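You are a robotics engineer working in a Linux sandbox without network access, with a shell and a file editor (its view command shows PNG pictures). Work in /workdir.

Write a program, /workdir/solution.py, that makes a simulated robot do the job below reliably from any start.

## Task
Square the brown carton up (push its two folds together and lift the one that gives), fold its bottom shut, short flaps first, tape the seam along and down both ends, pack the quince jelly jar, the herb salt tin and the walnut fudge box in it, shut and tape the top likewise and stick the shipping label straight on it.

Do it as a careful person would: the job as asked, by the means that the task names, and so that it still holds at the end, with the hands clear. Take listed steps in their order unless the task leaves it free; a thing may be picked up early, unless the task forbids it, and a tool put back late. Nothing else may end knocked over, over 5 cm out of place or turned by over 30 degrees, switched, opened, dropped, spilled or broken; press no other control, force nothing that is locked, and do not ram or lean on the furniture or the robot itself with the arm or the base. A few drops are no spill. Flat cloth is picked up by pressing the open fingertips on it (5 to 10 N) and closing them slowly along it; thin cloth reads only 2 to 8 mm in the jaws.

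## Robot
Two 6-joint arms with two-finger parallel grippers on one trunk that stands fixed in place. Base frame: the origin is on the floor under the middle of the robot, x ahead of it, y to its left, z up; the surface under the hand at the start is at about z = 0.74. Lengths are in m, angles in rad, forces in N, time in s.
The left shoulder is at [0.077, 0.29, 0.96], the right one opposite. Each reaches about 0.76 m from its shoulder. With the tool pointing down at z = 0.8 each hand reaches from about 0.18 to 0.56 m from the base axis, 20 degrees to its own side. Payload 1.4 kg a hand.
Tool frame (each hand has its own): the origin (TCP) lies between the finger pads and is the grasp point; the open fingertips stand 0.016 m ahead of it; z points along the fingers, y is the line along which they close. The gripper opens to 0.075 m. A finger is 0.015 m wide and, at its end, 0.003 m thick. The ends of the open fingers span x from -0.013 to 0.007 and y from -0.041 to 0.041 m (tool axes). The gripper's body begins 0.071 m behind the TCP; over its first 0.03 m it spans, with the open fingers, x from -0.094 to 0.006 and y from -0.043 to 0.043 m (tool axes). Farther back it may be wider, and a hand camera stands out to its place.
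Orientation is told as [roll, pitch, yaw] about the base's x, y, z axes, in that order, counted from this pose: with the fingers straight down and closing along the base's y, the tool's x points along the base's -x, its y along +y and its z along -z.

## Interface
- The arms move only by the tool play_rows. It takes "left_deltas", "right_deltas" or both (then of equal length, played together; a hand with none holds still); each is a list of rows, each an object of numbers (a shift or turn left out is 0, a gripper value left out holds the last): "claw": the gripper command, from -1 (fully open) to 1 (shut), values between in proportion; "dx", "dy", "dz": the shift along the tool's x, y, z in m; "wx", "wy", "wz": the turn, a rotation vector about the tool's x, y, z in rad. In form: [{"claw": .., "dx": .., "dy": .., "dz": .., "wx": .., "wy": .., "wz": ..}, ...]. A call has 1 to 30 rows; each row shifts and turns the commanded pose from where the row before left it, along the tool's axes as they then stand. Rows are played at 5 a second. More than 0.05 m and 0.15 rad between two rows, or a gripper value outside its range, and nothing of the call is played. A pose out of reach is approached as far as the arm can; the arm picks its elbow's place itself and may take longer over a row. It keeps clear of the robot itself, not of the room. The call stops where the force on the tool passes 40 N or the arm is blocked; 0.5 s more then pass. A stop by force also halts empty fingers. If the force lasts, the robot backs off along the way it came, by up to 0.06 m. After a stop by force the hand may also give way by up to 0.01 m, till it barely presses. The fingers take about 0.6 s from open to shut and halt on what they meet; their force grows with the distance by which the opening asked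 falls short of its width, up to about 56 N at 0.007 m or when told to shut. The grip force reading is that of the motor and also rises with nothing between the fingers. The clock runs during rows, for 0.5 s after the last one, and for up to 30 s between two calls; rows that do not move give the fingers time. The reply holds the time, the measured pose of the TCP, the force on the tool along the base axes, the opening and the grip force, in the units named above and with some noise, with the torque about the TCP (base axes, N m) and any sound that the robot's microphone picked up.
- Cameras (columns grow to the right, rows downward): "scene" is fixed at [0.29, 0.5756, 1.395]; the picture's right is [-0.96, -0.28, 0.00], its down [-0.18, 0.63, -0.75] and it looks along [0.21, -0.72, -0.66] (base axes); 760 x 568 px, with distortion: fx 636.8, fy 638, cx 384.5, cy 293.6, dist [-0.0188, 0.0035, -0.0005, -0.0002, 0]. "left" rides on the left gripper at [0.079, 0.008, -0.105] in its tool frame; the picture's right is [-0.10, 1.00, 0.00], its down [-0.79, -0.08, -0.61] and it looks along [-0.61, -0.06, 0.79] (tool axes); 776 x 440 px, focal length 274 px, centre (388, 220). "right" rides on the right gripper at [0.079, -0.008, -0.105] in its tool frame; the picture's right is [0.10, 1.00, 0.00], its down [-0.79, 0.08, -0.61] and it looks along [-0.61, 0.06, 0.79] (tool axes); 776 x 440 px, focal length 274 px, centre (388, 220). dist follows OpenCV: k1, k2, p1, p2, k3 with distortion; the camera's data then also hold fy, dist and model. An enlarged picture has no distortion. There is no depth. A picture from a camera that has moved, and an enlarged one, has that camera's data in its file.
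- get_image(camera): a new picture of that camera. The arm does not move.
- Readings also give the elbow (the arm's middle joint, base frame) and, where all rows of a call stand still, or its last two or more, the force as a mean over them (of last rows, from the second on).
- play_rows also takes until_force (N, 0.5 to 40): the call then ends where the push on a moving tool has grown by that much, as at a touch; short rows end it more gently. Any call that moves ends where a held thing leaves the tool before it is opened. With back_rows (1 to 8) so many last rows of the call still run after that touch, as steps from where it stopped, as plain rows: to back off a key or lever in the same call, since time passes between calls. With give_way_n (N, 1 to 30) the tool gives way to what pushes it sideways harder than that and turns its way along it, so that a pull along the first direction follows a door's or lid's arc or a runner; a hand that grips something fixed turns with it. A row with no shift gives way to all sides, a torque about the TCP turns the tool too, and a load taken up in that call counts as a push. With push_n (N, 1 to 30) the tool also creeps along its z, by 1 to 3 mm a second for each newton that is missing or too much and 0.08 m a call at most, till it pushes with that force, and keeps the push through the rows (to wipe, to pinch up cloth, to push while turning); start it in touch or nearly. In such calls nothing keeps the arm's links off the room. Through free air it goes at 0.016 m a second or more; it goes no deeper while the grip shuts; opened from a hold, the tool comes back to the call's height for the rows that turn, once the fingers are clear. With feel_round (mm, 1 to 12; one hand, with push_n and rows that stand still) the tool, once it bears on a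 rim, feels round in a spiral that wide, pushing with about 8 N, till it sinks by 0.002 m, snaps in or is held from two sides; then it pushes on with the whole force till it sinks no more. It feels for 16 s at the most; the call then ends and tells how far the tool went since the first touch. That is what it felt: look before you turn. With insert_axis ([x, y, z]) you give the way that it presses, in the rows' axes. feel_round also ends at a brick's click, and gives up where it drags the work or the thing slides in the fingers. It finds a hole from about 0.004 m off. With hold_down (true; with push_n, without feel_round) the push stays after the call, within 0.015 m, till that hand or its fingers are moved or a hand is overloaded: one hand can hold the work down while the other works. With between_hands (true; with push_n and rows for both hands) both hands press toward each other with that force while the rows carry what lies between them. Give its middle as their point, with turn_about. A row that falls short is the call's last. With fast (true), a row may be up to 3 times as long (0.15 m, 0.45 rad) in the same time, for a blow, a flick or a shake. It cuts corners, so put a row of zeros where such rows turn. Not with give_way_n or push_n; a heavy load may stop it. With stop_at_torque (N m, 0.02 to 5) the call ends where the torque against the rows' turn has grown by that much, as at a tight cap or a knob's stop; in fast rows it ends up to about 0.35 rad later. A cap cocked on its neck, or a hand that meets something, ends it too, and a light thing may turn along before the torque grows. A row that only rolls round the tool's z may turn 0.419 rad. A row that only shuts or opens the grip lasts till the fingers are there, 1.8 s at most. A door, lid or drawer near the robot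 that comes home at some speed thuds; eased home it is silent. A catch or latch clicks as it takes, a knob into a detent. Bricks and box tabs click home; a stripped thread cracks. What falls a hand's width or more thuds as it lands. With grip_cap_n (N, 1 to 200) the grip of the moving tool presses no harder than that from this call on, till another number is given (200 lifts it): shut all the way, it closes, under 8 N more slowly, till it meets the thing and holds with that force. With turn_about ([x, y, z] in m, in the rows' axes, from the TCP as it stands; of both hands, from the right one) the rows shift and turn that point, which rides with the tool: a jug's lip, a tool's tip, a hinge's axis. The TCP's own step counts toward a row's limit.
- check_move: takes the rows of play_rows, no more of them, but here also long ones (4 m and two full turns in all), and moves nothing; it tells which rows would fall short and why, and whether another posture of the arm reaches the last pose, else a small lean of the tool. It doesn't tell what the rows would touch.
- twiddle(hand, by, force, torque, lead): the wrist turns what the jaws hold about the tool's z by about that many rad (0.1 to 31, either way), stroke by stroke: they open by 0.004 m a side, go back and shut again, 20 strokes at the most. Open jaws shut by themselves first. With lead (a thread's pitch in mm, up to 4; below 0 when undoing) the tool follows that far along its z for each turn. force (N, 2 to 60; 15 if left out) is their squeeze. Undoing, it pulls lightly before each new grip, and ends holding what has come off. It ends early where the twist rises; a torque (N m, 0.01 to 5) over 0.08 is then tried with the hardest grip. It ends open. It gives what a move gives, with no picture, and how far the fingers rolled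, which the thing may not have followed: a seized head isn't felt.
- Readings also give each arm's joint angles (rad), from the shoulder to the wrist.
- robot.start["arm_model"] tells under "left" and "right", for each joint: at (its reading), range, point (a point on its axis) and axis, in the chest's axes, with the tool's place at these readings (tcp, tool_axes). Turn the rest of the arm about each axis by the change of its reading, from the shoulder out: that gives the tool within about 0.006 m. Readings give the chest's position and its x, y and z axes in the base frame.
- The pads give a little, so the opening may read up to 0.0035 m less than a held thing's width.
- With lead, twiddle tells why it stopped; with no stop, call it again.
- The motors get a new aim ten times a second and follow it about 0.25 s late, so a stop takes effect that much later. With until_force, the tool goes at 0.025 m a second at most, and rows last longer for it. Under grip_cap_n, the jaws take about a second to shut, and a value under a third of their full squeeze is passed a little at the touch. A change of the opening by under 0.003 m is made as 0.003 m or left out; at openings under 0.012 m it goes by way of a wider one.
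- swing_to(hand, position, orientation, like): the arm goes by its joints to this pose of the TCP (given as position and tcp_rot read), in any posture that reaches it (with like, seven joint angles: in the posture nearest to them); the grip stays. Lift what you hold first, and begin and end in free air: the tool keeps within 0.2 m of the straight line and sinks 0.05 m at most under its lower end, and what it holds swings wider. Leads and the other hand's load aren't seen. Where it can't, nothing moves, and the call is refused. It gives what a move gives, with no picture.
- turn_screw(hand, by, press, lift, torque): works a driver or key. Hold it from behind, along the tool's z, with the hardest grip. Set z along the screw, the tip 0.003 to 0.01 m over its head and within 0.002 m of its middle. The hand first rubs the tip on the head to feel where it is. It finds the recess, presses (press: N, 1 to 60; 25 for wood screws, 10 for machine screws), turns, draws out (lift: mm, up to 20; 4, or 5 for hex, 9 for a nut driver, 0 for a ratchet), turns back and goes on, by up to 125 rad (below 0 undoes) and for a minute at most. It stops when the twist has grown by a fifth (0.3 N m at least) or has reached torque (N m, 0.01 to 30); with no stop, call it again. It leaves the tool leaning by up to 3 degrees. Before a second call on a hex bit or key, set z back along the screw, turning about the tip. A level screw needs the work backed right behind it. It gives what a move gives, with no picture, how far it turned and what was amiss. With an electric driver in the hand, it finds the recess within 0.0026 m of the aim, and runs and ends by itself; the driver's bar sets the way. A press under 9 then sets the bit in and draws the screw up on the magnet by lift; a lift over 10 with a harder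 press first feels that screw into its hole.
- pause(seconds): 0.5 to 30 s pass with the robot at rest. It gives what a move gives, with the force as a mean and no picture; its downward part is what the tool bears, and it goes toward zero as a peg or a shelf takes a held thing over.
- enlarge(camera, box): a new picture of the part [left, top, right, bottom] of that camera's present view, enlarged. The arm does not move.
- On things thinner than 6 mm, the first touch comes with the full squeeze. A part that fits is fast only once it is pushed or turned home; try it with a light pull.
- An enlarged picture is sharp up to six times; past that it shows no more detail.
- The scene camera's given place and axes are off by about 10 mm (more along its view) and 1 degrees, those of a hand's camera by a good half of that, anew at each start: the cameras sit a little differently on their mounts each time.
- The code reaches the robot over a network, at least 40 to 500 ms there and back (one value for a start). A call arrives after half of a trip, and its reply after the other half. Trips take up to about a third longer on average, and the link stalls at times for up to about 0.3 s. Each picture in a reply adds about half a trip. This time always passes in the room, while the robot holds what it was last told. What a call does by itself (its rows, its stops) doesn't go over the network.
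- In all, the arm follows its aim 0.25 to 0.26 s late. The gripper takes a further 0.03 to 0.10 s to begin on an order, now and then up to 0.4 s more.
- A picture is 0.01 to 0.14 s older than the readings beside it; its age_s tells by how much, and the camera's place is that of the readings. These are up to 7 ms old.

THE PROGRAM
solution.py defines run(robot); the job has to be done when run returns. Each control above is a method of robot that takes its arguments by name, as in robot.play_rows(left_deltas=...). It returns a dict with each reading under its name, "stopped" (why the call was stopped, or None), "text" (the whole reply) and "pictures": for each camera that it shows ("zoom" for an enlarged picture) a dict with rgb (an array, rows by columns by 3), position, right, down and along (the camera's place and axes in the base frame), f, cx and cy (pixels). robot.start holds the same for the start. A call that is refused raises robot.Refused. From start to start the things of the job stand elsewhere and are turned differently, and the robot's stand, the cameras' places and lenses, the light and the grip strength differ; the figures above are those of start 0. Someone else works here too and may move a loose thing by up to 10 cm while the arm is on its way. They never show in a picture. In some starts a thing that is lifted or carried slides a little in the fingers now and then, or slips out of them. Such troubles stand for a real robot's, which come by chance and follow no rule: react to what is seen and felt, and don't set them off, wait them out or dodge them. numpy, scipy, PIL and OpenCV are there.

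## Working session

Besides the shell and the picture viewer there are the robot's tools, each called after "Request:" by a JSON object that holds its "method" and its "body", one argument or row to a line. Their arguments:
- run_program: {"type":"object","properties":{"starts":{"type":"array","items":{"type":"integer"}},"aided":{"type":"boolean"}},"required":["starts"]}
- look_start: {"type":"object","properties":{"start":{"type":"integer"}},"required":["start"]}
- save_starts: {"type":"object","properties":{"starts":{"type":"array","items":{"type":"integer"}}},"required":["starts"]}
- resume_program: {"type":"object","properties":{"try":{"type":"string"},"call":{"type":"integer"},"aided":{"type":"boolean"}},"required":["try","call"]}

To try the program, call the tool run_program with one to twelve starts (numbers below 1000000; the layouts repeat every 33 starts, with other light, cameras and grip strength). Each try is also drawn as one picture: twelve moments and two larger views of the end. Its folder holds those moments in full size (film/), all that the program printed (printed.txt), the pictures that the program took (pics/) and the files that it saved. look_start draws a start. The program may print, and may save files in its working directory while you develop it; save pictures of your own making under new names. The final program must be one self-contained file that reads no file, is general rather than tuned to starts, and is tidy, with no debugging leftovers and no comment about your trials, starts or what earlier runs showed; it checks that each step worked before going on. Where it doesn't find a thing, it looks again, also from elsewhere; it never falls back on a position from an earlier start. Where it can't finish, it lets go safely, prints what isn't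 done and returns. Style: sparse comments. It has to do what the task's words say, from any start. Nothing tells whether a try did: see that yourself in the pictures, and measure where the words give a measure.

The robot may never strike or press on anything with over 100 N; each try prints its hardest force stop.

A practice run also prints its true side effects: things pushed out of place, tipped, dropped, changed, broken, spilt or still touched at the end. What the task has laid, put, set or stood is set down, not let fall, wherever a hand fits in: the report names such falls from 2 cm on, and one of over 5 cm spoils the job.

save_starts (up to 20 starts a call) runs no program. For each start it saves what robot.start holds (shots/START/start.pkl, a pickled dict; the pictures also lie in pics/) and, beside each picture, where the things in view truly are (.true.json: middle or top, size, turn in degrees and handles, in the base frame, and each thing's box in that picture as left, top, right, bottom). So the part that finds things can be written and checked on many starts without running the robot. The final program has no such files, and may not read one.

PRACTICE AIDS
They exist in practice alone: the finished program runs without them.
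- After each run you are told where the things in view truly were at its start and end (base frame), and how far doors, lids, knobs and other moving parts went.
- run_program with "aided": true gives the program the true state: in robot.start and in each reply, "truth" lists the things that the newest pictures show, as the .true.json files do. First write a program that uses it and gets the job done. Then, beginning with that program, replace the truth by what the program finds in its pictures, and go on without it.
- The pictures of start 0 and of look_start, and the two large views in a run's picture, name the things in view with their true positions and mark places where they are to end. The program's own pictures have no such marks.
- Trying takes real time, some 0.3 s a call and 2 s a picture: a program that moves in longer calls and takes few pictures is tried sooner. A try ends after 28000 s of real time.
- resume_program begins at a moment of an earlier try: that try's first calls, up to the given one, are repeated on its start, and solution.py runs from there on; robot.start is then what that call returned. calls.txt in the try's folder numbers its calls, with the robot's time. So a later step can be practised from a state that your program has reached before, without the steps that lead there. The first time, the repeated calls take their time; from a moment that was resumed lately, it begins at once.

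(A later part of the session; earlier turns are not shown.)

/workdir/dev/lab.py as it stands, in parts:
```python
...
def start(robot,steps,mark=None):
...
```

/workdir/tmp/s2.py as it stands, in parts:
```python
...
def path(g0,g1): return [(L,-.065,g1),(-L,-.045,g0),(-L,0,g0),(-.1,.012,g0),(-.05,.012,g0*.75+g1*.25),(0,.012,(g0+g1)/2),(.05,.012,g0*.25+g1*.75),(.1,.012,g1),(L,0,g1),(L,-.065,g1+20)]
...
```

```bash
cd /workdir; cat src/e_camera.py src/f_survey.py src/g_seeing.py
```

```text
# ---------------------------------------------------------------- pictures

def camera_pose(data):
    u, _, v = np.linalg.svd(np.c_[data['right'], data['down'], data['along']])
    return pose(u @ v, data['position'])


def polygon(solid):
    _, half, radius = solid
    if not radius:
        return half[:2] * [[1, 1], [-1, 1], [-1, -1], [1, -1]]
    return rings([0, 0], radius + half[0], [0], 24)[:, :2]


def pierces(solids, eye, rays):
    """Which of the rays from the eye meet a solid."""
    hit = np.zeros(len(rays), bool)
    for solid in solids:
        frame, half, _ = solid
        corners = polygon(solid)
        outward = unit(np.cross(np.c_[np.roll(corners, -1, 0) - corners, np.zeros(len(corners))], EZ))
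        normals = np.vstack([outward, EZ, -EZ])
        room = np.r_[(outward[:, :2] * corners).sum(1), half[2], half[2]] - normals @ apply(frame, eye)
        slope = normals @ frame[:3, :3] @ rays.T
        t = room[:, None] / np.where(slope == 0, 1e-12, slope)
        hit |= np.where(slope < 0, t, 0).max(0) < np.where(slope >= 0, t, np.inf).min(0)
    return hit


def outline(solids, eye, spacing):
    """Points on the solids' joint outline as the eye sees it, the way out at each, and the solid it belongs to."""
    points, directions, owners = [], [], []
    for k, solid in enumerate(solids):
        flat = polygon(solid)
        low, high = (apply(inv(solid[0]), np.c_[flat, np.full(len(flat), s * solid[1][2])]) for s in (-1, 1))
        starts = np.vstack([low, high, low])
        spans = np.vstack([np.roll(low, -1, 0), np.roll(high, -1, 0), high]) - starts
        counts = np.round(np.linalg.norm(spans, axis=1) / spacing + 0.25 * bool(solid[2])).astype(int)
        edge = np.repeat(np.arange(len(counts)), counts)
        part = (np.arange(len(edge)) - (np.cumsum(counts) - counts)[edge] + 0.5) / counts[edge]
        points.append(starts[edge] + spans[edge] * part[:, None])
        directions.append(spans[edge])
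        owners.append(np.full(len(edge), k))
    P = np.vstack(points)
    side = unit(np.cross(np.vstack(directions), P - eye))
    one, other = (pierces(solids, eye, P + s * 1e-4 * side - eye) for s in (1, -1))
    keep = one != other
    return P[keep], np.where(one[:, None], -side, side)[keep], np.concatenate(owners)[keep]


class View:
    """A picture as logarithms (red over green, green over blue, lightness), without what the robot hides."""

    def __init__(self, camera, data, T, blockers):
        self.camera, self.T, self.rgb = camera, T, data['rgb']
        self.f, self.centre = data['f'], np.array([data['cx'], data['cy']]) - 0.5
        height, width = self.rgb.shape[:2]
        rows, columns = grid(np.arange(1.5, height, 4), np.arange(1.5, width, 4))
        hidden = pierces(blockers, self.eye, self.rays(np.c_[columns, rows]) @ T[:3, :3].T)
        hidden = cv2.dilate(hidden.reshape(len(set(rows)), -1).astype(np.uint8), np.ones((3, 3)))
        self.free = cv2.resize(hidden, (width, height), interpolation=cv2.INTER_NEAREST) == 0
        red, green, blue = np.log(cv2.GaussianBlur(self.rgb.astype(np.float32), (0, 0), 0.6) + 4).transpose(2, 0, 1)
        self.colour = np.dstack([red - green, green - blue, (red + green + blue) / 3])
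        self.colour[~self.free] = np.nan

    @property
    def eye(self):
        return self.T[:3, 3]

    def rays(self, pixels):
        return np.c_[(pixels - self.centre) / self.f, np.ones(len(pixels))]

    def pixels(self, P):
        Y = (P - self.eye) @ self.T[:3, :3]
        return np.where(Y[..., 2:] > 0.02, Y[..., :2] / np.maximum(Y[..., 2:], 0.02) * self.f + self.centre, -99)

    def pixel_size(self, P):
        return np.linalg.norm(P - self.eye, axis=-1) / self.f

    def tinted(self, tint, blur=0.0):
        F = self.colour @ np.float32(tint)
        if blur > 0.8:
            weight = cv2.GaussianBlur(self.free.astype(np.float32), (0, 0), blur)
            F = np.where(self.free, cv2.GaussianBlur(np.nan_to_num(F), (0, 0), blur) / (weight + 1e-6), np.nan)
        return F

    def read(self, F, P, order=1):
        return map_coordinates(F, np.moveaxis(self.pixels(P)[..., ::-1], -1, 0), order=order, cval=np.nan)

    def edges(self, solids, tint, reach):
        """Outline points in view, their ways out, solids, and how far out the tint drops (nan where it doesn't)."""
        P, side, owner = outline(solids, self.eye, 0.006)
        if not len(P):
            return P, side, owner, np.zeros(0)
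        half = np.maximum(reach / 5, 1.6 * self.pixel_size(P))[:, None, None]
        F = self.tinted(tint, 0.35 * np.median(half[:, 0, 0] / self.pixel_size(P)))
        across = np.linspace(-reach, reach, 25)
        line = P[:, None] + across[:, None] * side[:, None]
        along = unit(np.cross(side, P - self.eye))[:, None] * 0.0015
        drop = sum(self.read(F, line + k * along - half * side[:, None]) -
                   self.read(F, line + k * along + half * side[:, None]) for k in (-1, 0, 1)) / 3
        seen = np.isfinite(drop[:, 9:16]).all(1)
        drop = drop[seen]
        k = np.clip(np.nan_to_num(np.minimum(drop, 1 + drop / 9) * (1 - 0.4 * (across / reach) ** 2)).argmax(1), 3, 21)
        near = np.take_along_axis(drop, k[:, None] + np.arange(-3, 4), 1)
        peak = np.nan_to_num(near).argmax(1)
        a, b, c = np.take_along_axis(near, np.clip(peak, 1, 5)[:, None] + np.arange(-1, 2), 1).T
        offset = across[k + peak - 3] + (a - c) / np.minimum(a - 2 * b + c, -1e-9) * reach / 24
        return P[seen], side[seen], owner[seen], np.where((b > 0.35) & (b >= a) & (b >= c), offset, np.nan)


def scan(views, model, guesses, radius, step):
    """The best of the guesses (x, y, ...), each shifted all over a disc, and how much of its outline is there.

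    model(guess) lists the parts of a thing, each as its solids and the tint under which they stand out.
    """
    dx, dy = grid(*[np.arange(-round(radius / step), round(radius / step) + 1) * step] * 2)
    shifts = np.c_[dx, dy, 0 * dx][np.hypot(dx, dy) <= radius + 1e-6]
    middle = np.r_[guesses[0][:2], TABLE]
    maps = [[view.tinted(tint, 0.35 * step / view.pixel_size(middle)) for view in views]
            for _, tint in model(guesses[0])]
    best = (-1, guesses[0])
    for x in guesses:
        found, seen = 0, 25
        for (solids, _), pictures in zip(model(x), maps):
            for view, F in zip(views, pictures):
                P, side, _ = (part[::1 + len(part) // 40] for part in outline(solids, view.eye, 0.008))
                inner, outer = (view.read(F, P + s * step * side + shifts[:, None], 0) for s in (-0.9, 0.9))
                drop = np.clip(inner - outer, -0.5, 1) - 0.6 * np.clip(np.abs(inner - outer) - 3, 0, 1)
                found, seen = found + np.nansum(drop, 1), seen + np.isfinite(drop).sum(1)
        k = np.argmax(found / seen)
        if (found / seen)[k] > best[0]:
            best = ((found / seen)[k], np.r_[x[:2] + shifts[k, :2], x[2:]])
    return best[1], best[0]


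def fit(views, model, x, spread, reaches=(.012, .008, .004, .003)):
    """Fits a model's outline to the views. Returns its numbers, the share of outline found, and their errors."""
    x, first, prior = np.array(x, float), np.array(x, float), np.array(spread) ** -2.0
    for reach in reaches:
        slopes, offsets, weights = [], [], []
        for (solids, tint), *others in zip(model(x), *(model(x + d) for d in np.eye(len(x)) * 1e-5)):
            moves = [inv(np.array([s[0] for s in other])) @ np.array([s[0] for s in solids]) for other, _ in others]
            for view in views:
                P, side, owner, offset = view.edges(solids, tint, reach)
                slopes.append(np.array([((M[owner, :3, :3] @ P[..., None])[..., 0] + M[owner, :3, 3] - P) * side
                                        for M in moves]).sum(-1).T / 1e-5)
                offsets.append(offset)
                weights.append(np.full(len(P), 0.0012 ** -2 * 8 / (30 + len(P))))
        J, offset, weight = np.vstack(slopes), np.concatenate(offsets), np.concatenate(weights)
        weight, offset = np.where(np.isfinite(offset), weight, 0), np.nan_to_num(offset, nan=1.0)
        step = np.zeros(len(x))
        for _ in range(6):
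            w = weight / (1 + ((offset - J @ step) / (reach / 3 + 0.0005)) ** 2) ** 2
            H = J.T @ (J * w[:, None]) + np.diag(prior)
            step = np.linalg.solve(H, J.T @ (w * offset) + prior * (first - x))
        x = x + step
    share = (np.abs(offset - J @ step) < 0.0025).sum() / (len(offset) + 5)
    return x, share, np.sqrt(np.diag(np.linalg.inv(H)))


def view_pose(rig, hand, target, direction, distance, spread=24):
    """A free pose from which the hand's camera sees the target, beside the fingers, along about that direction."""
    arm = rig[hand]
    sight = axes(direction, [.3, .5, .1])
    sights, cost = variants(sight, (sight[:, 0], spread), (sight[:, 1], spread), weight=0.6)
    sights, cost = sights[::3], cost[::3]
    u, v, roll = grid((-.5, 0, .5), (-.45, -.25), rad(np.arange(0, 360, 20)))
    inside = rz(roll) @ np.array([axes([a, b, 1], EX).T for a, b in zip(u, v)])
    cameras = pose(sights[:, None] @ inside, (target - sights[:, :, 2] * distance)[:, None])
    options = cameras.reshape(-1, 4, 4) @ inv(arm.mount @ arm.lens)
    cost = (cost[:, None] + abs(u) * 0.2).ravel()
    cost += 0.05 * np.abs(ik(hand, options)[0] - ik(hand, arm.aim)[0]).max(1)
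    points = np.vstack([hand_points(OPEN), arm.load])
    return options[select(hand, 'look', options, [(np.eye(4), rig.solids(hand))], points, cost, 0.03)]
# ---------------------------------------------------------------- getting to know the robot and the table

ASIDE = {hand: fk(hand, np.array([-.7, -.3, 1.9, 1.1, 1.57, 0])) for hand in HANDS}
UNKNOWN = {'low': box(np.eye(4), [.2, -1, .7], [1.2, 1, .85]), 'far': box(np.eye(4), [.6, -1, .7], [1.2, 1, 1.1])}
SIGHTS = {'right': [(.45, -.17)] * 8 + [(.45, -.55)] * 2, 'left': [(.45, -.15)] * 8 + [(.45, .15)] * 2}


def survey_poses(rig, hand):
    """Postures as unlike one another as can be, from each of which the camera looks at the table."""
    q = np.random.default_rng(0).uniform([-.7, -.6, .9, -.8, .6, -1.8], [1.2, 1.1, 2.5, 1.35, 2.5, 1.8], (60000, 6))
    T = fk(hand, q)
    q = q[(T[:, 2, 3] > 0.88) & (T[:, 0, 3] > 0.24) & (T[:, 2, 2] < -0.3)]
    chosen = []
    for target in SIGHTS[hand][::-1]:
        u, v, depth = apply(inv(fk(hand, q) @ rig[hand].lens), [*target, TABLE]).T
        good = q[(abs(u) < 0.45 * depth) & (abs(v / depth + 0.28) < 0.17) & (abs(depth - 0.37) < 0.11)][:600]
        good = good[clearance(hand, good, hand_points(OPEN), rig.solids(hand), most=0.05) > 0.035]
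        others = np.array(chosen or [good.mean(0)])
        chosen.append(good[np.linalg.norm((good[:, None] - others) * [2, 2, 2, 1.5, 1.5, 1], axis=2).min(1).argmax()])
    order = [ik(hand, rig[hand].aim)[0]]
    while chosen:
        order.append(chosen.pop(int(np.argmin(np.linalg.norm(np.array(chosen) - order[-1], axis=1)))))
    return fk(hand, np.array(order[1:]))


def look_around(rig):
    """Views from the hands, the joint angles read at each, and views from the scene camera."""
    views, angles, scenes = [], [], [rig.view('scene', margin=0.015)]
    rig.things['unknown'] = UNKNOWN
    rig.travel(**ASIDE, jaws=dict.fromkeys(HANDS, OPEN))
    for hand in HANDS:
        for T in survey_poses(rig, hand):
            rig.travel(**{hand: T})
            views.append(rig.view(hand, margin=0.004))
            angles.append(rig[hand].joints())
        rig.travel(**{hand: ASIDE[hand]})
    del rig.things['unknown']
    return views, np.array(angles), scenes + [rig.view('scene', margin=0.015)]


# How far off may be: each arm's joints and camera, the trunk, and the flat carton.
DOUBT = np.r_[np.tile(np.r_[rad([.8, .8, 1, 1.5, 2, 4]), [.006] * 3, rad([.5] * 3)], 2),
              [.01] * 3, rad([1.2] * 3), 1, 1, 1]
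FINGER_ENDS = np.array([[.007, -.0386, .016], [.007, .0386, .016]])
ROUNDS = ((15, 0), (5, 0), (3, 0), (8, .03), (6, .02), (4, .012), (2, .008), (1.2, .004), (.8, .003))


def skew(A, B, u, v):
    """By what angle the rays u and v of the cameras A and B miss each other."""
    u, v, t = (A[..., :3, :3] @ u[..., None])[..., 0], (B[..., :3, :3] @ v[..., None])[..., 0], (B - A)[..., :3, 3]
    a, b = np.cross(t, u), np.cross(t, v)
    return (a * v).sum(1) / np.sqrt((a * a + b * b).sum(1))


def matches(views):
    """Pairs of views and their rays to the same features."""
    sift, rays, looks, pairs = cv2.SIFT_create(1500, contrastThreshold=0.012), [], [], []
    for view in views:
        mask = cv2.erode(view.free.astype(np.uint8), np.ones((13, 13)))
        spots, look = sift.detectAndCompute(cv2.cvtColor(view.rgb, cv2.COLOR_RGB2GRAY), mask)
        rays.append(view.rays(np.array([spot.pt for spot in spots]) - 0.25))
        looks.append(np.sqrt(look / look.sum(1, keepdims=True)))
    for i, j in zip(*np.triu_indices(len(views), 1)):
        unlike = 2 - 2 * looks[i] @ looks[j].T
        first, second = np.partition(unlike, 1, axis=1)[:, :2].T
        mate = unlike.argmin(1)
        sure = (first < 0.6 * second) & (unlike.argmin(0)[mate] == np.arange(len(mate)))
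        u, v = rays[i][sure], rays[j][mate[sure]]
        near = np.abs(skew(views[i].T, views[j].T, u, v)) < 0.15
        u, v = u[near], v[near]
        if len(u) >= 12:
            agree = cv2.findEssentialMat(u[:, :2], v[:, :2], np.eye(3), cv2.RANSAC, .999, 1.2 / views[i].f)[1]
            if agree is not None and agree.sum() >= 10:
                pairs += [(i, j, u[k], v[k]) for k in np.flatnonzero(agree)[::1 + agree.sum() // 40]]
    need(len(pairs) > 200, 'the cameras see too little to be calibrated')
    return [np.array(column) for column in zip(*pairs)]


def fingertips(views, lens):
    """The pixels of the two open fingertips, which are dark in all views of a hand."""
    light = np.percentile([cv2.cvtColor(view.rgb, cv2.COLOR_RGB2GRAY) for view in views], 80, axis=0)
    pixels = []
    for Y in apply(inv(lens), FINGER_ENDS):
        left, top = (Y[:2] / Y[2] * views[0].f + views[0].centre - 50).astype(int)
        patch = light[top:top + 110, left:left + 100]
        blobs = cv2.connectedComponents(np.uint8(patch < np.percentile(patch, [5, 70]).mean()))[1]
        rows, columns = np.nonzero(blobs == 1 + np.bincount(blobs[-1], minlength=2)[1:].argmax())
        pixels.append([left + columns[rows < rows.min() + 2].mean(), top + rows.min() - 0.5])
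    return np.array(pixels)


def calibrate(rig, views, angles):
    """Finds the joints' offsets and the cameras' true places from features, fingertips and the flat carton."""
    i, j, u, v = matches(views)
    tips = [fingertips([view for view in views if view.camera == hand], rig[hand].lens) for hand in HANDS]

    def trunk(x):
        return nudge(shift(EZ * 0.96), x[24:30]) @ shift(-EZ * 0.96)

    def cameras(x):
        return np.vstack([trunk(x) @ nudge(fk(hand, q + y[:6]), y[6:]) @ rig[hand].lens
                          for hand, q, y in zip(HANDS, np.split(angles, 2), np.split(x[:24], 2))])

    def misses(x, sightings):
        C = cameras(x)
        parts = [skew(C[i], C[j], u, v) * views[0].f]
        for hand, y, pixels in zip(HANDS, np.split(x[:24], 2), tips):
            Y = apply(inv(nudge(np.eye(4), y[6:]) @ rig[hand].lens), FINGER_ENDS)
            parts += [(Y[:, :2] / Y[:, 2:] * views[0].f + views[0].centre - pixels).ravel()] * 6
        for k, P, normals in sightings:
            Y = apply(inv(C[k]) @ planar(*x[30:]), P)
            parts.append((unit(Y) * normals).sum(1) * views[k].f)
        return np.concatenate(parts)

    def sighting(k, reach):
        P, side, _, offset = views[k].edges(*flat_carton(x[30:])[0], reach)
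        P, side, offset = (part[np.isfinite(offset)] for part in (P, side, offset))
        normals = unit(np.cross(P + side * offset[:, None] - views[k].eye, np.cross(side, P - views[k].eye)))
        return k, apply(inv(planar(*x[30:])), P), normals @ views[k].T[:3, :3]

    x = np.zeros(33)
    for scale, reach in ROUNDS:
        if reach and not x[30:].any():
            x[30:] = find_flat(views)
        sightings = [sighting(k, reach) for k in range(len(views)) if reach]
        for _ in range(2):
            r = misses(x, sightings)
            J = np.array([misses(x + d, sightings) - r for d in np.eye(33) * 1e-6]).T / 1e-6
            w = 0.3 / (scale ** 2 + r ** 2)
            x -= np.linalg.solve(J.T @ (J * w[:, None]) + np.diag(DOUBT ** -2), J.T @ (w * r) + x / DOUBT ** 2)
        for view, T in zip(views, cameras(x)):
            view.T = T
    need(np.median(np.abs(r)) < 1, 'the cameras could not be calibrated')
    for arm, y in zip(rig.arms.values(), (x[:12], x[12:24])):
        arm.offsets, arm.mount, arm.trunk = y[:6], nudge(np.eye(4), y[6:]), trunk(x)
        arm.sync()
    rig.debug_cal(x, r[:len(i)], r[len(i):])
    return x[30:]


def align_scene(views, parts, middle):
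    """The correction of the scene camera's place under which the outlines of the known parts fit its views."""
    def motion(x):
        return pose(rotv(x[3:]), x[:3]) @ shift(-middle)

    def model(x):
        return [([(frame @ inv(motion(x)), *size) for frame, *size in solids], tint) for solids, tint in parts]

    x = scan(views, model, [np.r_[middle, 0, 0, 0]], 0.06, 0.006)[0]
    return inv(motion(fit(views, model, x, (.02, .02, .015, .015, .015, .02), (.012, .012, .008, .005, .003, .003))[0]))
# ---------------------------------------------------------------- seeing the things

# Weights on a view's colours under which each kind of surface stands out from the table by about 1.
CARDBOARD, LIT_CARDBOARD = (0, 3, .5), (0, 1.5, 1.2)
PURPLE, GOLD, GREEN, RED, LIGHT, DARK = (0, -1.5, 0), (-.5, 1.5, 1), (-2.5, .3, 0), (1, -1, 0), (0, -.5, 1), (0, 0, -1)
FLAT = rad(2)


def plate(T, lo, hi, z):
    return box(T, [*lo, z - 1e-4], [*hi, z])


def disc(T, radius, z):
    return cylinder(T, radius, z - 1e-4, z)


def flat_carton(x):
    panels = Carton(planar(*x), FLAT).panels()
    return [([plate(T, lo[:2], hi[:2], lo[2]) for name, T, lo, hi in panels if np.ravel(name)[0] in ('left', 'back')],
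             LIT_CARDBOARD)]


def appearance(name):
    """The model of a loose thing, by its x, y and yaw."""
    def model(x):
        T = planar(*x)
        if name == 'box':
            return [(list(solids_of(name, T).values()), PURPLE)]
        if name == 'jar':
            return [([disc(T, .0235, .073)], GOLD)]
        if name == 'tin':
            return [([disc(T, .0265, .059)], (0, 0, 1.3)), ([cylinder(T, .0255, 0, .04)], GREEN)]
        if name == 'gun':
            return [([box(T, [-.149, -.027, .014], [-.026, -.007, .044]), disc(T @ shift([.037, .008, 0]), .0365, .053)], RED)]
        return [([plate(T, -LABEL / 2, LABEL / 2, LABEL_HEIGHT)], LIGHT)]
    return model


SYMMETRY = {'box': np.pi, 'jar': 0, 'tin': 0, 'gun': 2 * np.pi, 'label': np.pi}


def find(views, name, middle, radius):
    """Looks for a thing all over a disc. Returns its x, y and yaw, and the share of its outline that is there."""
    model, step = appearance(name), 0.008
    yaws = np.arange(0, SYMMETRY[name] + 1e-6, rad(8 if name == 'gun' else 15))
    x = scan(views, model, [(*middle, yaw) for yaw in yaws], radius, step)[0]
    return fit(views, model, x, (.02, .02, .2 if SYMMETRY[name] else 1e-6))[:2]


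def find_flat(views):
    """The flat carton's x, y and yaw; the slots between its flaps tell which way round it lies."""
    def sheet(x):
        return [([plate(planar(*x), [-.177, -.125], [.177, .125], .01)], CARDBOARD)]

    def slot_darkness(x):
        P = np.stack(np.meshgrid(np.arange(.02, .06, .002), np.arange(.065, .11, .005), [.011]), -1)[:, :, 0]
        light = np.array([view.read(view.colour[..., 2], apply(planar(*x), P * [1, end, 1])).mean(0)
                          for view in views for end in ENDS.values()])
        return np.nansum(np.median(light, 1) - light.min(1))

    x, score = scan(views[::2], sheet, [(.45, -.17, yaw) for yaw in rad(np.arange(0, 180, 8))], 0.3, 0.016)
    need(score > 0.3, 'the flat carton is not to be seen')
    x = fit(views, sheet, x, (.03, .03, .2), (.02, .012))[0]
    ways = [np.r_[x[:2] - rz(yaw)[:2, 0] * SHORT / 2, yaw] for yaw in (x[2], x[2] - np.pi)]
    return fit(views, flat_carton, max(ways, key=slot_darkness), (.03, .03, .2))[0]


def fit_carton(views, c, radius):
    """Fits the carton's place and folds. Returns it, the share of its outline that is there, and the error left."""
    middle, flat = c.middle(), c.angle == FLAT
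    loose = [(name, end) for name in CREASE for end in ENDS if not flat and c.flaps.get((name, end)) != np.pi / 2]
    stiff = flat or len(loose) < 8
    spread = [.02, .02, .15, 1e-4 if flat else .02 if stiff else .15, *(.2 if end == 'bottom' else .06 for _, end in loose)]

    def shaped(x):
        return c.but(planar(*x[:3], 0) @ shift(-middle * [1, 1, 0]) @ c.frame, c.angle + x[3] * (not flat),
                     {key: c.flaps.get(key, 0) + bend for key, bend in zip(loose, x[4:])})

    def model(x):
        s = shaped(x)
        return flat_carton([*s.frame[:2, 3], heading(s.frame[:3, 0])]) if flat else [(list(s.solids().values()), CARDBOARD)]

    x = np.r_[middle[:2], np.zeros(len(spread) - 2)]
    if radius:
        x = scan(views, model, [x + turn * np.eye(len(x))[2] for turn in rad(np.arange(-24, 25, 8))], radius, 0.01)[0]
    x, share, errors = fit(views, model, x, spread, (.02, .012, .008, .005, .004))
    return shaped(x), share, np.linalg.norm(errors[:4] * [1, 1, .1, .07])


def short_of_flap(view, C, tip):
    """How far the flat carton's upper flap begins beyond a fingertip, along the carton's y."""
    eye, tip = apply(inv(C), [view.eye, tip])
    level = eye + (tip - eye) * (eye[2] - 0.0095) / (eye[2] - tip[2])
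    offsets = np.arange(-160, 141) / 4000
    P = apply(C, level + np.stack(np.meshgrid(np.arange(-.04, -.009, .002), offsets, [0]), -1)[:, :, 0])
    light, tan = (np.ma.masked_invalid(view.read(view.tinted(tint), P)).mean(1).filled(np.nan)
                  for tint in ((0, 0, 1), CARDBOARD))
    line = np.minimum(np.roll(light, 8), np.roll(light, -8)) - light
    score = line + np.roll(line, 30) + np.roll(tan, 18) - np.roll(tan, 42)
    return offsets[45 + np.nan_to_num(score[45:-10], nan=-9).argmax()]


def plan_view(views, things):
    """Cells on the table's plane, and how much lighter than the table each mostly looks (nan at known things)."""
    cells = np.stack(np.meshgrid(np.arange(10, 90) / 100, np.arange(-100, 55) / 100, [TABLE]), -1)[:, :, 0]
    known = [solid for solids in things.values() for solid in solids.values()]
    away = np.min([distance(solid, cells + EZ * z) for solid in known for z in (.005, .03)], 0)
    beside = np.min([distance(solid, cells) for solid in things['carton'].values()], 0) < 0.06
    layers = []
    for camera in {view.camera for view in views}:
        light = np.array([np.where(pierces(known, view.eye, cells.reshape(-1, 3) - view.eye).reshape(away.shape),
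                                   np.nan, view.read(view.tinted((0, 1, 1), 1.5), cells, 0))
                          for view in views if view.camera == camera])
        layers += list(light - np.nanmedian(light[:, beside & (away > 0.02)]))
    return cells, np.where(away > 0.025, np.ma.median(np.ma.masked_invalid(layers), 0).filled(np.nan), np.nan)


def map_table(views, things, middle):
    """A frame on the table's right front corner (x to the back), its width, and boxes round unknown things on it."""
    cells, light = plan_view(views, things)
    along, deep = np.meshgrid(np.arange(-100, 101) / 100, np.arange(-35, 36) / 100)

    def turned(yaw):
        P = apply(planar(*middle, yaw), np.stack([deep, along, 0 * deep], -1))
        return map_coordinates(light, (P - cells[0, 0])[..., 1::-1].transpose(2, 0, 1) * 100, order=1, cval=np.nan)

    def edge(F):
        step = np.nansum(np.clip(F[:-2] - F[2:], -0.25, 0.25), 1)
        return step.max(), step.argmax() + 1

    yaw = max(rad(np.arange(-60, 60, 1.0)), key=lambda yaw: edge(turned(yaw)[:30, 50:150])[0])
    F = turned(yaw)
    front = edge(F[:30, 50:150])[1]
    right, left = (1 - edge(side[:70])[1] / 100 for side in (F[front:].T, F[front:].T[::-1]))
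    table, others = planar(*middle, yaw) @ shift([deep[front, 0], -right, 0]), {}
    P = apply(inv(table), cells)
    on = (P[..., 0] > 0.03) & (P[..., 1] > 0.03) & (P[..., 1] < right + left - 0.03) & (cells[..., 0] > 0.2)
    odd = cv2.morphologyEx(np.uint8(on & ((light > 0.6) | (light < -0.45))), cv2.MORPH_OPEN, np.ones((5, 5)))
    count, patches = cv2.connectedComponents(odd)
    for k in range(1, count):
        lo, hi = P[patches == k].min(0), P[patches == k].max(0)
        others[k] = box(table, lo, hi + EZ * min((hi - lo).max() / 2, 0.2))
    return table, right + left, others
```

```bash
cd /workdir; cat > solution.py <<'E'
import sys; sys.path.insert(0,'/workdir/dev')
from lab import *
def run(robot):
    start(robot,range(11))
E
cat tmp/dry.sh; bash tmp/dry.sh 0 25
```

```text
#!/bin/bash
cd /workdir; timeout 550 python3 dev/dry.py ${1:-3} 2>&1 | cut -c1-${3:-250} | tail -${2:-60}
  low l square the carton: m=0.32 z=[ 0.38 -0.67 -0.64]
  low l fold a short flap: m=0.21 z=[ 0.08 -0.47 -0.88]
  low r fold a short flap: m=0.31 z=[ 0.34  0.57 -0.75]
  low l fold a short flap: m=0.21 z=[ 0.08 -0.47 -0.88]
  low r fold a short flap: m=0.31 z=[ 0.34  0.57 -0.75]
  low l bend a long flap: m=0.41 z=[ 0.67 -0.67 -0.31]
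  low l bend a long flap: m=0.58 z=[ 0.67 -0.67 -0.31]
  low r take the gun: m=0.52 z=[ 0.3   0.17 -0.94]
  low r fold a short flap: m=0.56 z=[ 0.22  0.36 -0.91]
  low r fold a short flap: m=0.56 z=[ 0.22  0.36 -0.91]
  low l bend a long flap: m=0.39 z=[ 0.7  -0.7  -0.17]
  low l bend a long flap: m=0.26 z=[ 0.67 -0.67 -0.31]
  low r take the gun: m=0.52 z=[ 0.3   0.17 -0.94]
dry ok 708.9999999999992
```

Request:
{"method": "run_program", "body": {
  "starts": [0],
  "aided": true
}}

```text
start 0: the program ran to its end; ended at 1784 s after 1023 calls; force stops 1, the hardest at 53 N; side effects: none; picture: runs/079_start0/film.png
truly, at the start (base frame, m): brown carton middle [0.514, -0.099, 0.742], turned -78.0 degrees; quince jelly jar middle [0.47, 0.096, 0.777], turned -117.0 degrees; brown carton inside top [0.468, -0.109, 0.816], turned -78.0 degrees; herb salt tin middle [0.494, 0.234, 0.77], turned -77.0 degrees; walnut fudge box middle [0.373, 0.19, 0.758], turned 99.0 degrees; shipping label middle [0.607, 0.147, 0.815], turned -79.0 degrees; brown carton left bottom flap middle [0.423, -0.085, 0.748], turned to 0.0 degrees (shut 90.0, open 0.0); brown carton front bottom flap middle [0.426, -0.118, 0.742], turned to 0.0 degrees (shut 90.0, open 0.0); brown carton back bottom flap middle [0.457, -0.259, 0.751], turned to 0.0 degrees (shut 90.0, open 0.0); brown carton left wall middle [0.507, -0.067, 0.748], turned to 2.0 degrees (shut 90.0, open 0.0); brown carton back wall middle [0.545, -0.24, 0.751], turned to 178.0 degrees (shut 90.0, open 0.0); brown carton left top flap middle [0.592, -0.049, 0.748], turned to 0.0 degrees (shut 90.0, open 0.0); brown carton front top flap middle [0.602, -0.08, 0.742], turned to 0.0 degrees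 (shut 90.0, open 0.0); label stand middle [0.636, 0.152, 0.777], turned -79.0 degrees; brown carton back top flap middle [0.633, -0.221, 0.751], turned to 0.0 degrees (shut 90.0, open 0.0); red tape gun middle [0.503, -0.435, 0.769], turned 12.0 degrees
truly, at the end (base frame, m): brown carton middle [0.454, -0.194, 0.795], turned 130.0 degrees; shipping label middle [0.539, -0.124, 0.85], turned -138.0 degrees; brown carton front top flap middle [0.482, -0.17, 0.848], turned to 90.2 degrees (shut 90.0, open 0.0); brown carton left top flap middle [0.554, -0.198, 0.844], turned to 90.0 degrees (shut 90.0, open 0.0); brown carton right top flap middle [0.465, -0.091, 0.844], turned to 90.0 degrees (shut 90.0, open 0.0); brown carton back top flap middle [0.537, -0.12, 0.848], turned to 90.3 degrees (shut 90.0, open 0.0); brown carton left wall middle [0.579, -0.226, 0.795], turned to 88.9 degrees (shut 90.0, open 0.0); red tape gun middle [0.499, -0.434, 0.769], turned 11.0 degrees; brown carton right wall middle [0.44, -0.063, 0.795], turned to 88.9 degrees (shut 90.0, open 0.0); brown carton back wall middle [0.565, -0.096, 0.795], turned to 91.1 degrees (shut 90.0, open 0.0); label stand middle [0.636, 0.153, 0.777], turned -79.0 degrees
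truly, parts that move: brown carton left bottom flap turns from 90 (shut) to 0 (open) degrees: 0 at the start, 0 to 137 on the way, 89.7 at the end; brown carton front bottom flap turns from 90 (shut) to 0 (open) degrees: 0 at the start, -16.6 to 90.3 on the way, 90 at the end; brown carton back bottom flap turns from 90 (shut) to 0 (open) degrees: 0 at the start, -18 to 90.3 on the way, 90 at the end; brown carton left wall turns from 90 (shut) to 0 (open) degrees: 2 at the start, 2 to 135 on the way, 88.9 at the end; brown carton back wall turns from 90 (shut) to 0 (open) degrees: 178 at the start, 45 to 178 on the way, 91.1 at the end; brown carton left top flap turns from 90 (shut) to 0 (open) degrees: 0 at the start, -1.3 to 139.4 on the way, 90 at the end; brown carton front top flap turns from 90 (shut) to 0 (open) degrees: 0 at the start, -3.1 to 90.3 on the way, 90.2 at the end; brown carton back top flap turns from 90 (shut) to 0 (open) degrees: 0 at the start, -2.1 to 90.3 on the way, 90.3 at the end
] rot=[-0.   0.   0.7] wall+0.8  slr:0.56/2.4 
  TEXT 975 stops so far: 1, the hardest at 53 N
  TEXT 976 stops so far: 1, the hardest at 53 N
  TEXT 977 stops so far: 1, the hardest at 53 N
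  TEXT 978 stops so far: 1, the hardest at 53 N
  TEXT 979 stops so far: 1, the hardest at 53 N
  TEXT 980 stops so far: 1, the hardest at 53 N
  TEXT 981 stops so far: 1, the hardest at 53 N
  TEXT 982 stops so far: 1, the hardest at 53 N
  TEXT 983 stops so far: 1, the hardest at 53 N
  TEXT 984 stops so far: 1, the hardest at 53 N
  TEXT 985 stops so far: 1, the hardest at 53 N
  TEXT 986 stops so far: 1, the hardest at 53 N
  TEXT 987 stops so far: 1, the hardest at 53 N
  TEXT 988 stops so far: 1, the hardest at 53 N
  TEXT 989 stops so far: 1, the hardest at 53 N
  TEXT 990 stops so far: 1, the hardest at 53 N
  TEXT 991 stops so far: 1, the hardest at 53 N
  TEXT 992 stops so far: 1, the hardest at 53 N
  TEXT 993 stops so far: 1, the hardest at 53 N
  TEXT 994 stops so far: 1, the hardest at 53 N
  TEXT 995 stops so far: 1, the hardest at 53 N
  TEXT 996 stops so far: 1, the hardest at 53 N
  TEXT 997 stops so far: 1, the hardest at 53 N
  TEXT 998 stops so far: 1, the hardest at 53 N
  TEXT 999 stops so far: 1, the hardest at 53 N
  TEXT 1000 stops so far: 1, the hardest at 53 N
  TEXT 1001 stops so far: 1, the hardest at 53 N
  TEXT 1002 stops so far: 1, the hardest at 53 N
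  TEXT 1003 stops so far: 1, the hardest at 53 N
  label slr [ 2.1 -4.8  2.9 -0.   0.  -0. ] 0.56 [0.9 0.9 1.5] true [ 0 -4  1] 1.4 0
  TEXT 1007 stops so far: 1, the hardest at 53 N
  TEXT 1009 stops so far: 1, the hardest at 53 N
  label slrr [ 1.4 -3.5  2.3  0.   0.   0. ] 0.67 [0.7 0.7 1.1] true [ 0 -4  1] 1.4 0
MARK s9 call 1009
  TEXT 1010 stops so far: 1, the hardest at 53 N
[1011 1764s] pick_up gun at [ 353 -665] moved [5 2] err [-0.1  2.4] 0.2 tilt 0 1
  TEXT 1012 stops so far: 1, the hardest at 53 N
  TEXT 1013 stops so far: 1, the hardest at 53 N
  TEXT 1014 stops so far: 1, the hardest at 53 N
  TEXT 1015 stops so far: 1, the hardest at 53 N
  TEXT 1016 stops so far: 1, the hardest at 53 N
  TEXT 1017 stops so far: 1, the hardest at 53 N
  TEXT 1018 stops so far: 1, the hardest at 53 N
  TEXT 1019 stops so far: 1, the hardest at 53 N
  TEXT 1020 stops so far: 1, the hardest at 53 N
  TEXT 1021 stops so far: 1, the hardest at 53 N
[1022 1781s] put_down gun at [ 490 -444] moved [-4  0] err [0.3 0.4] 0.6 tilt 0 1
  TEXT 1023 stops so far: 1, the hardest at 53 N
MARK s10 call 1023
```

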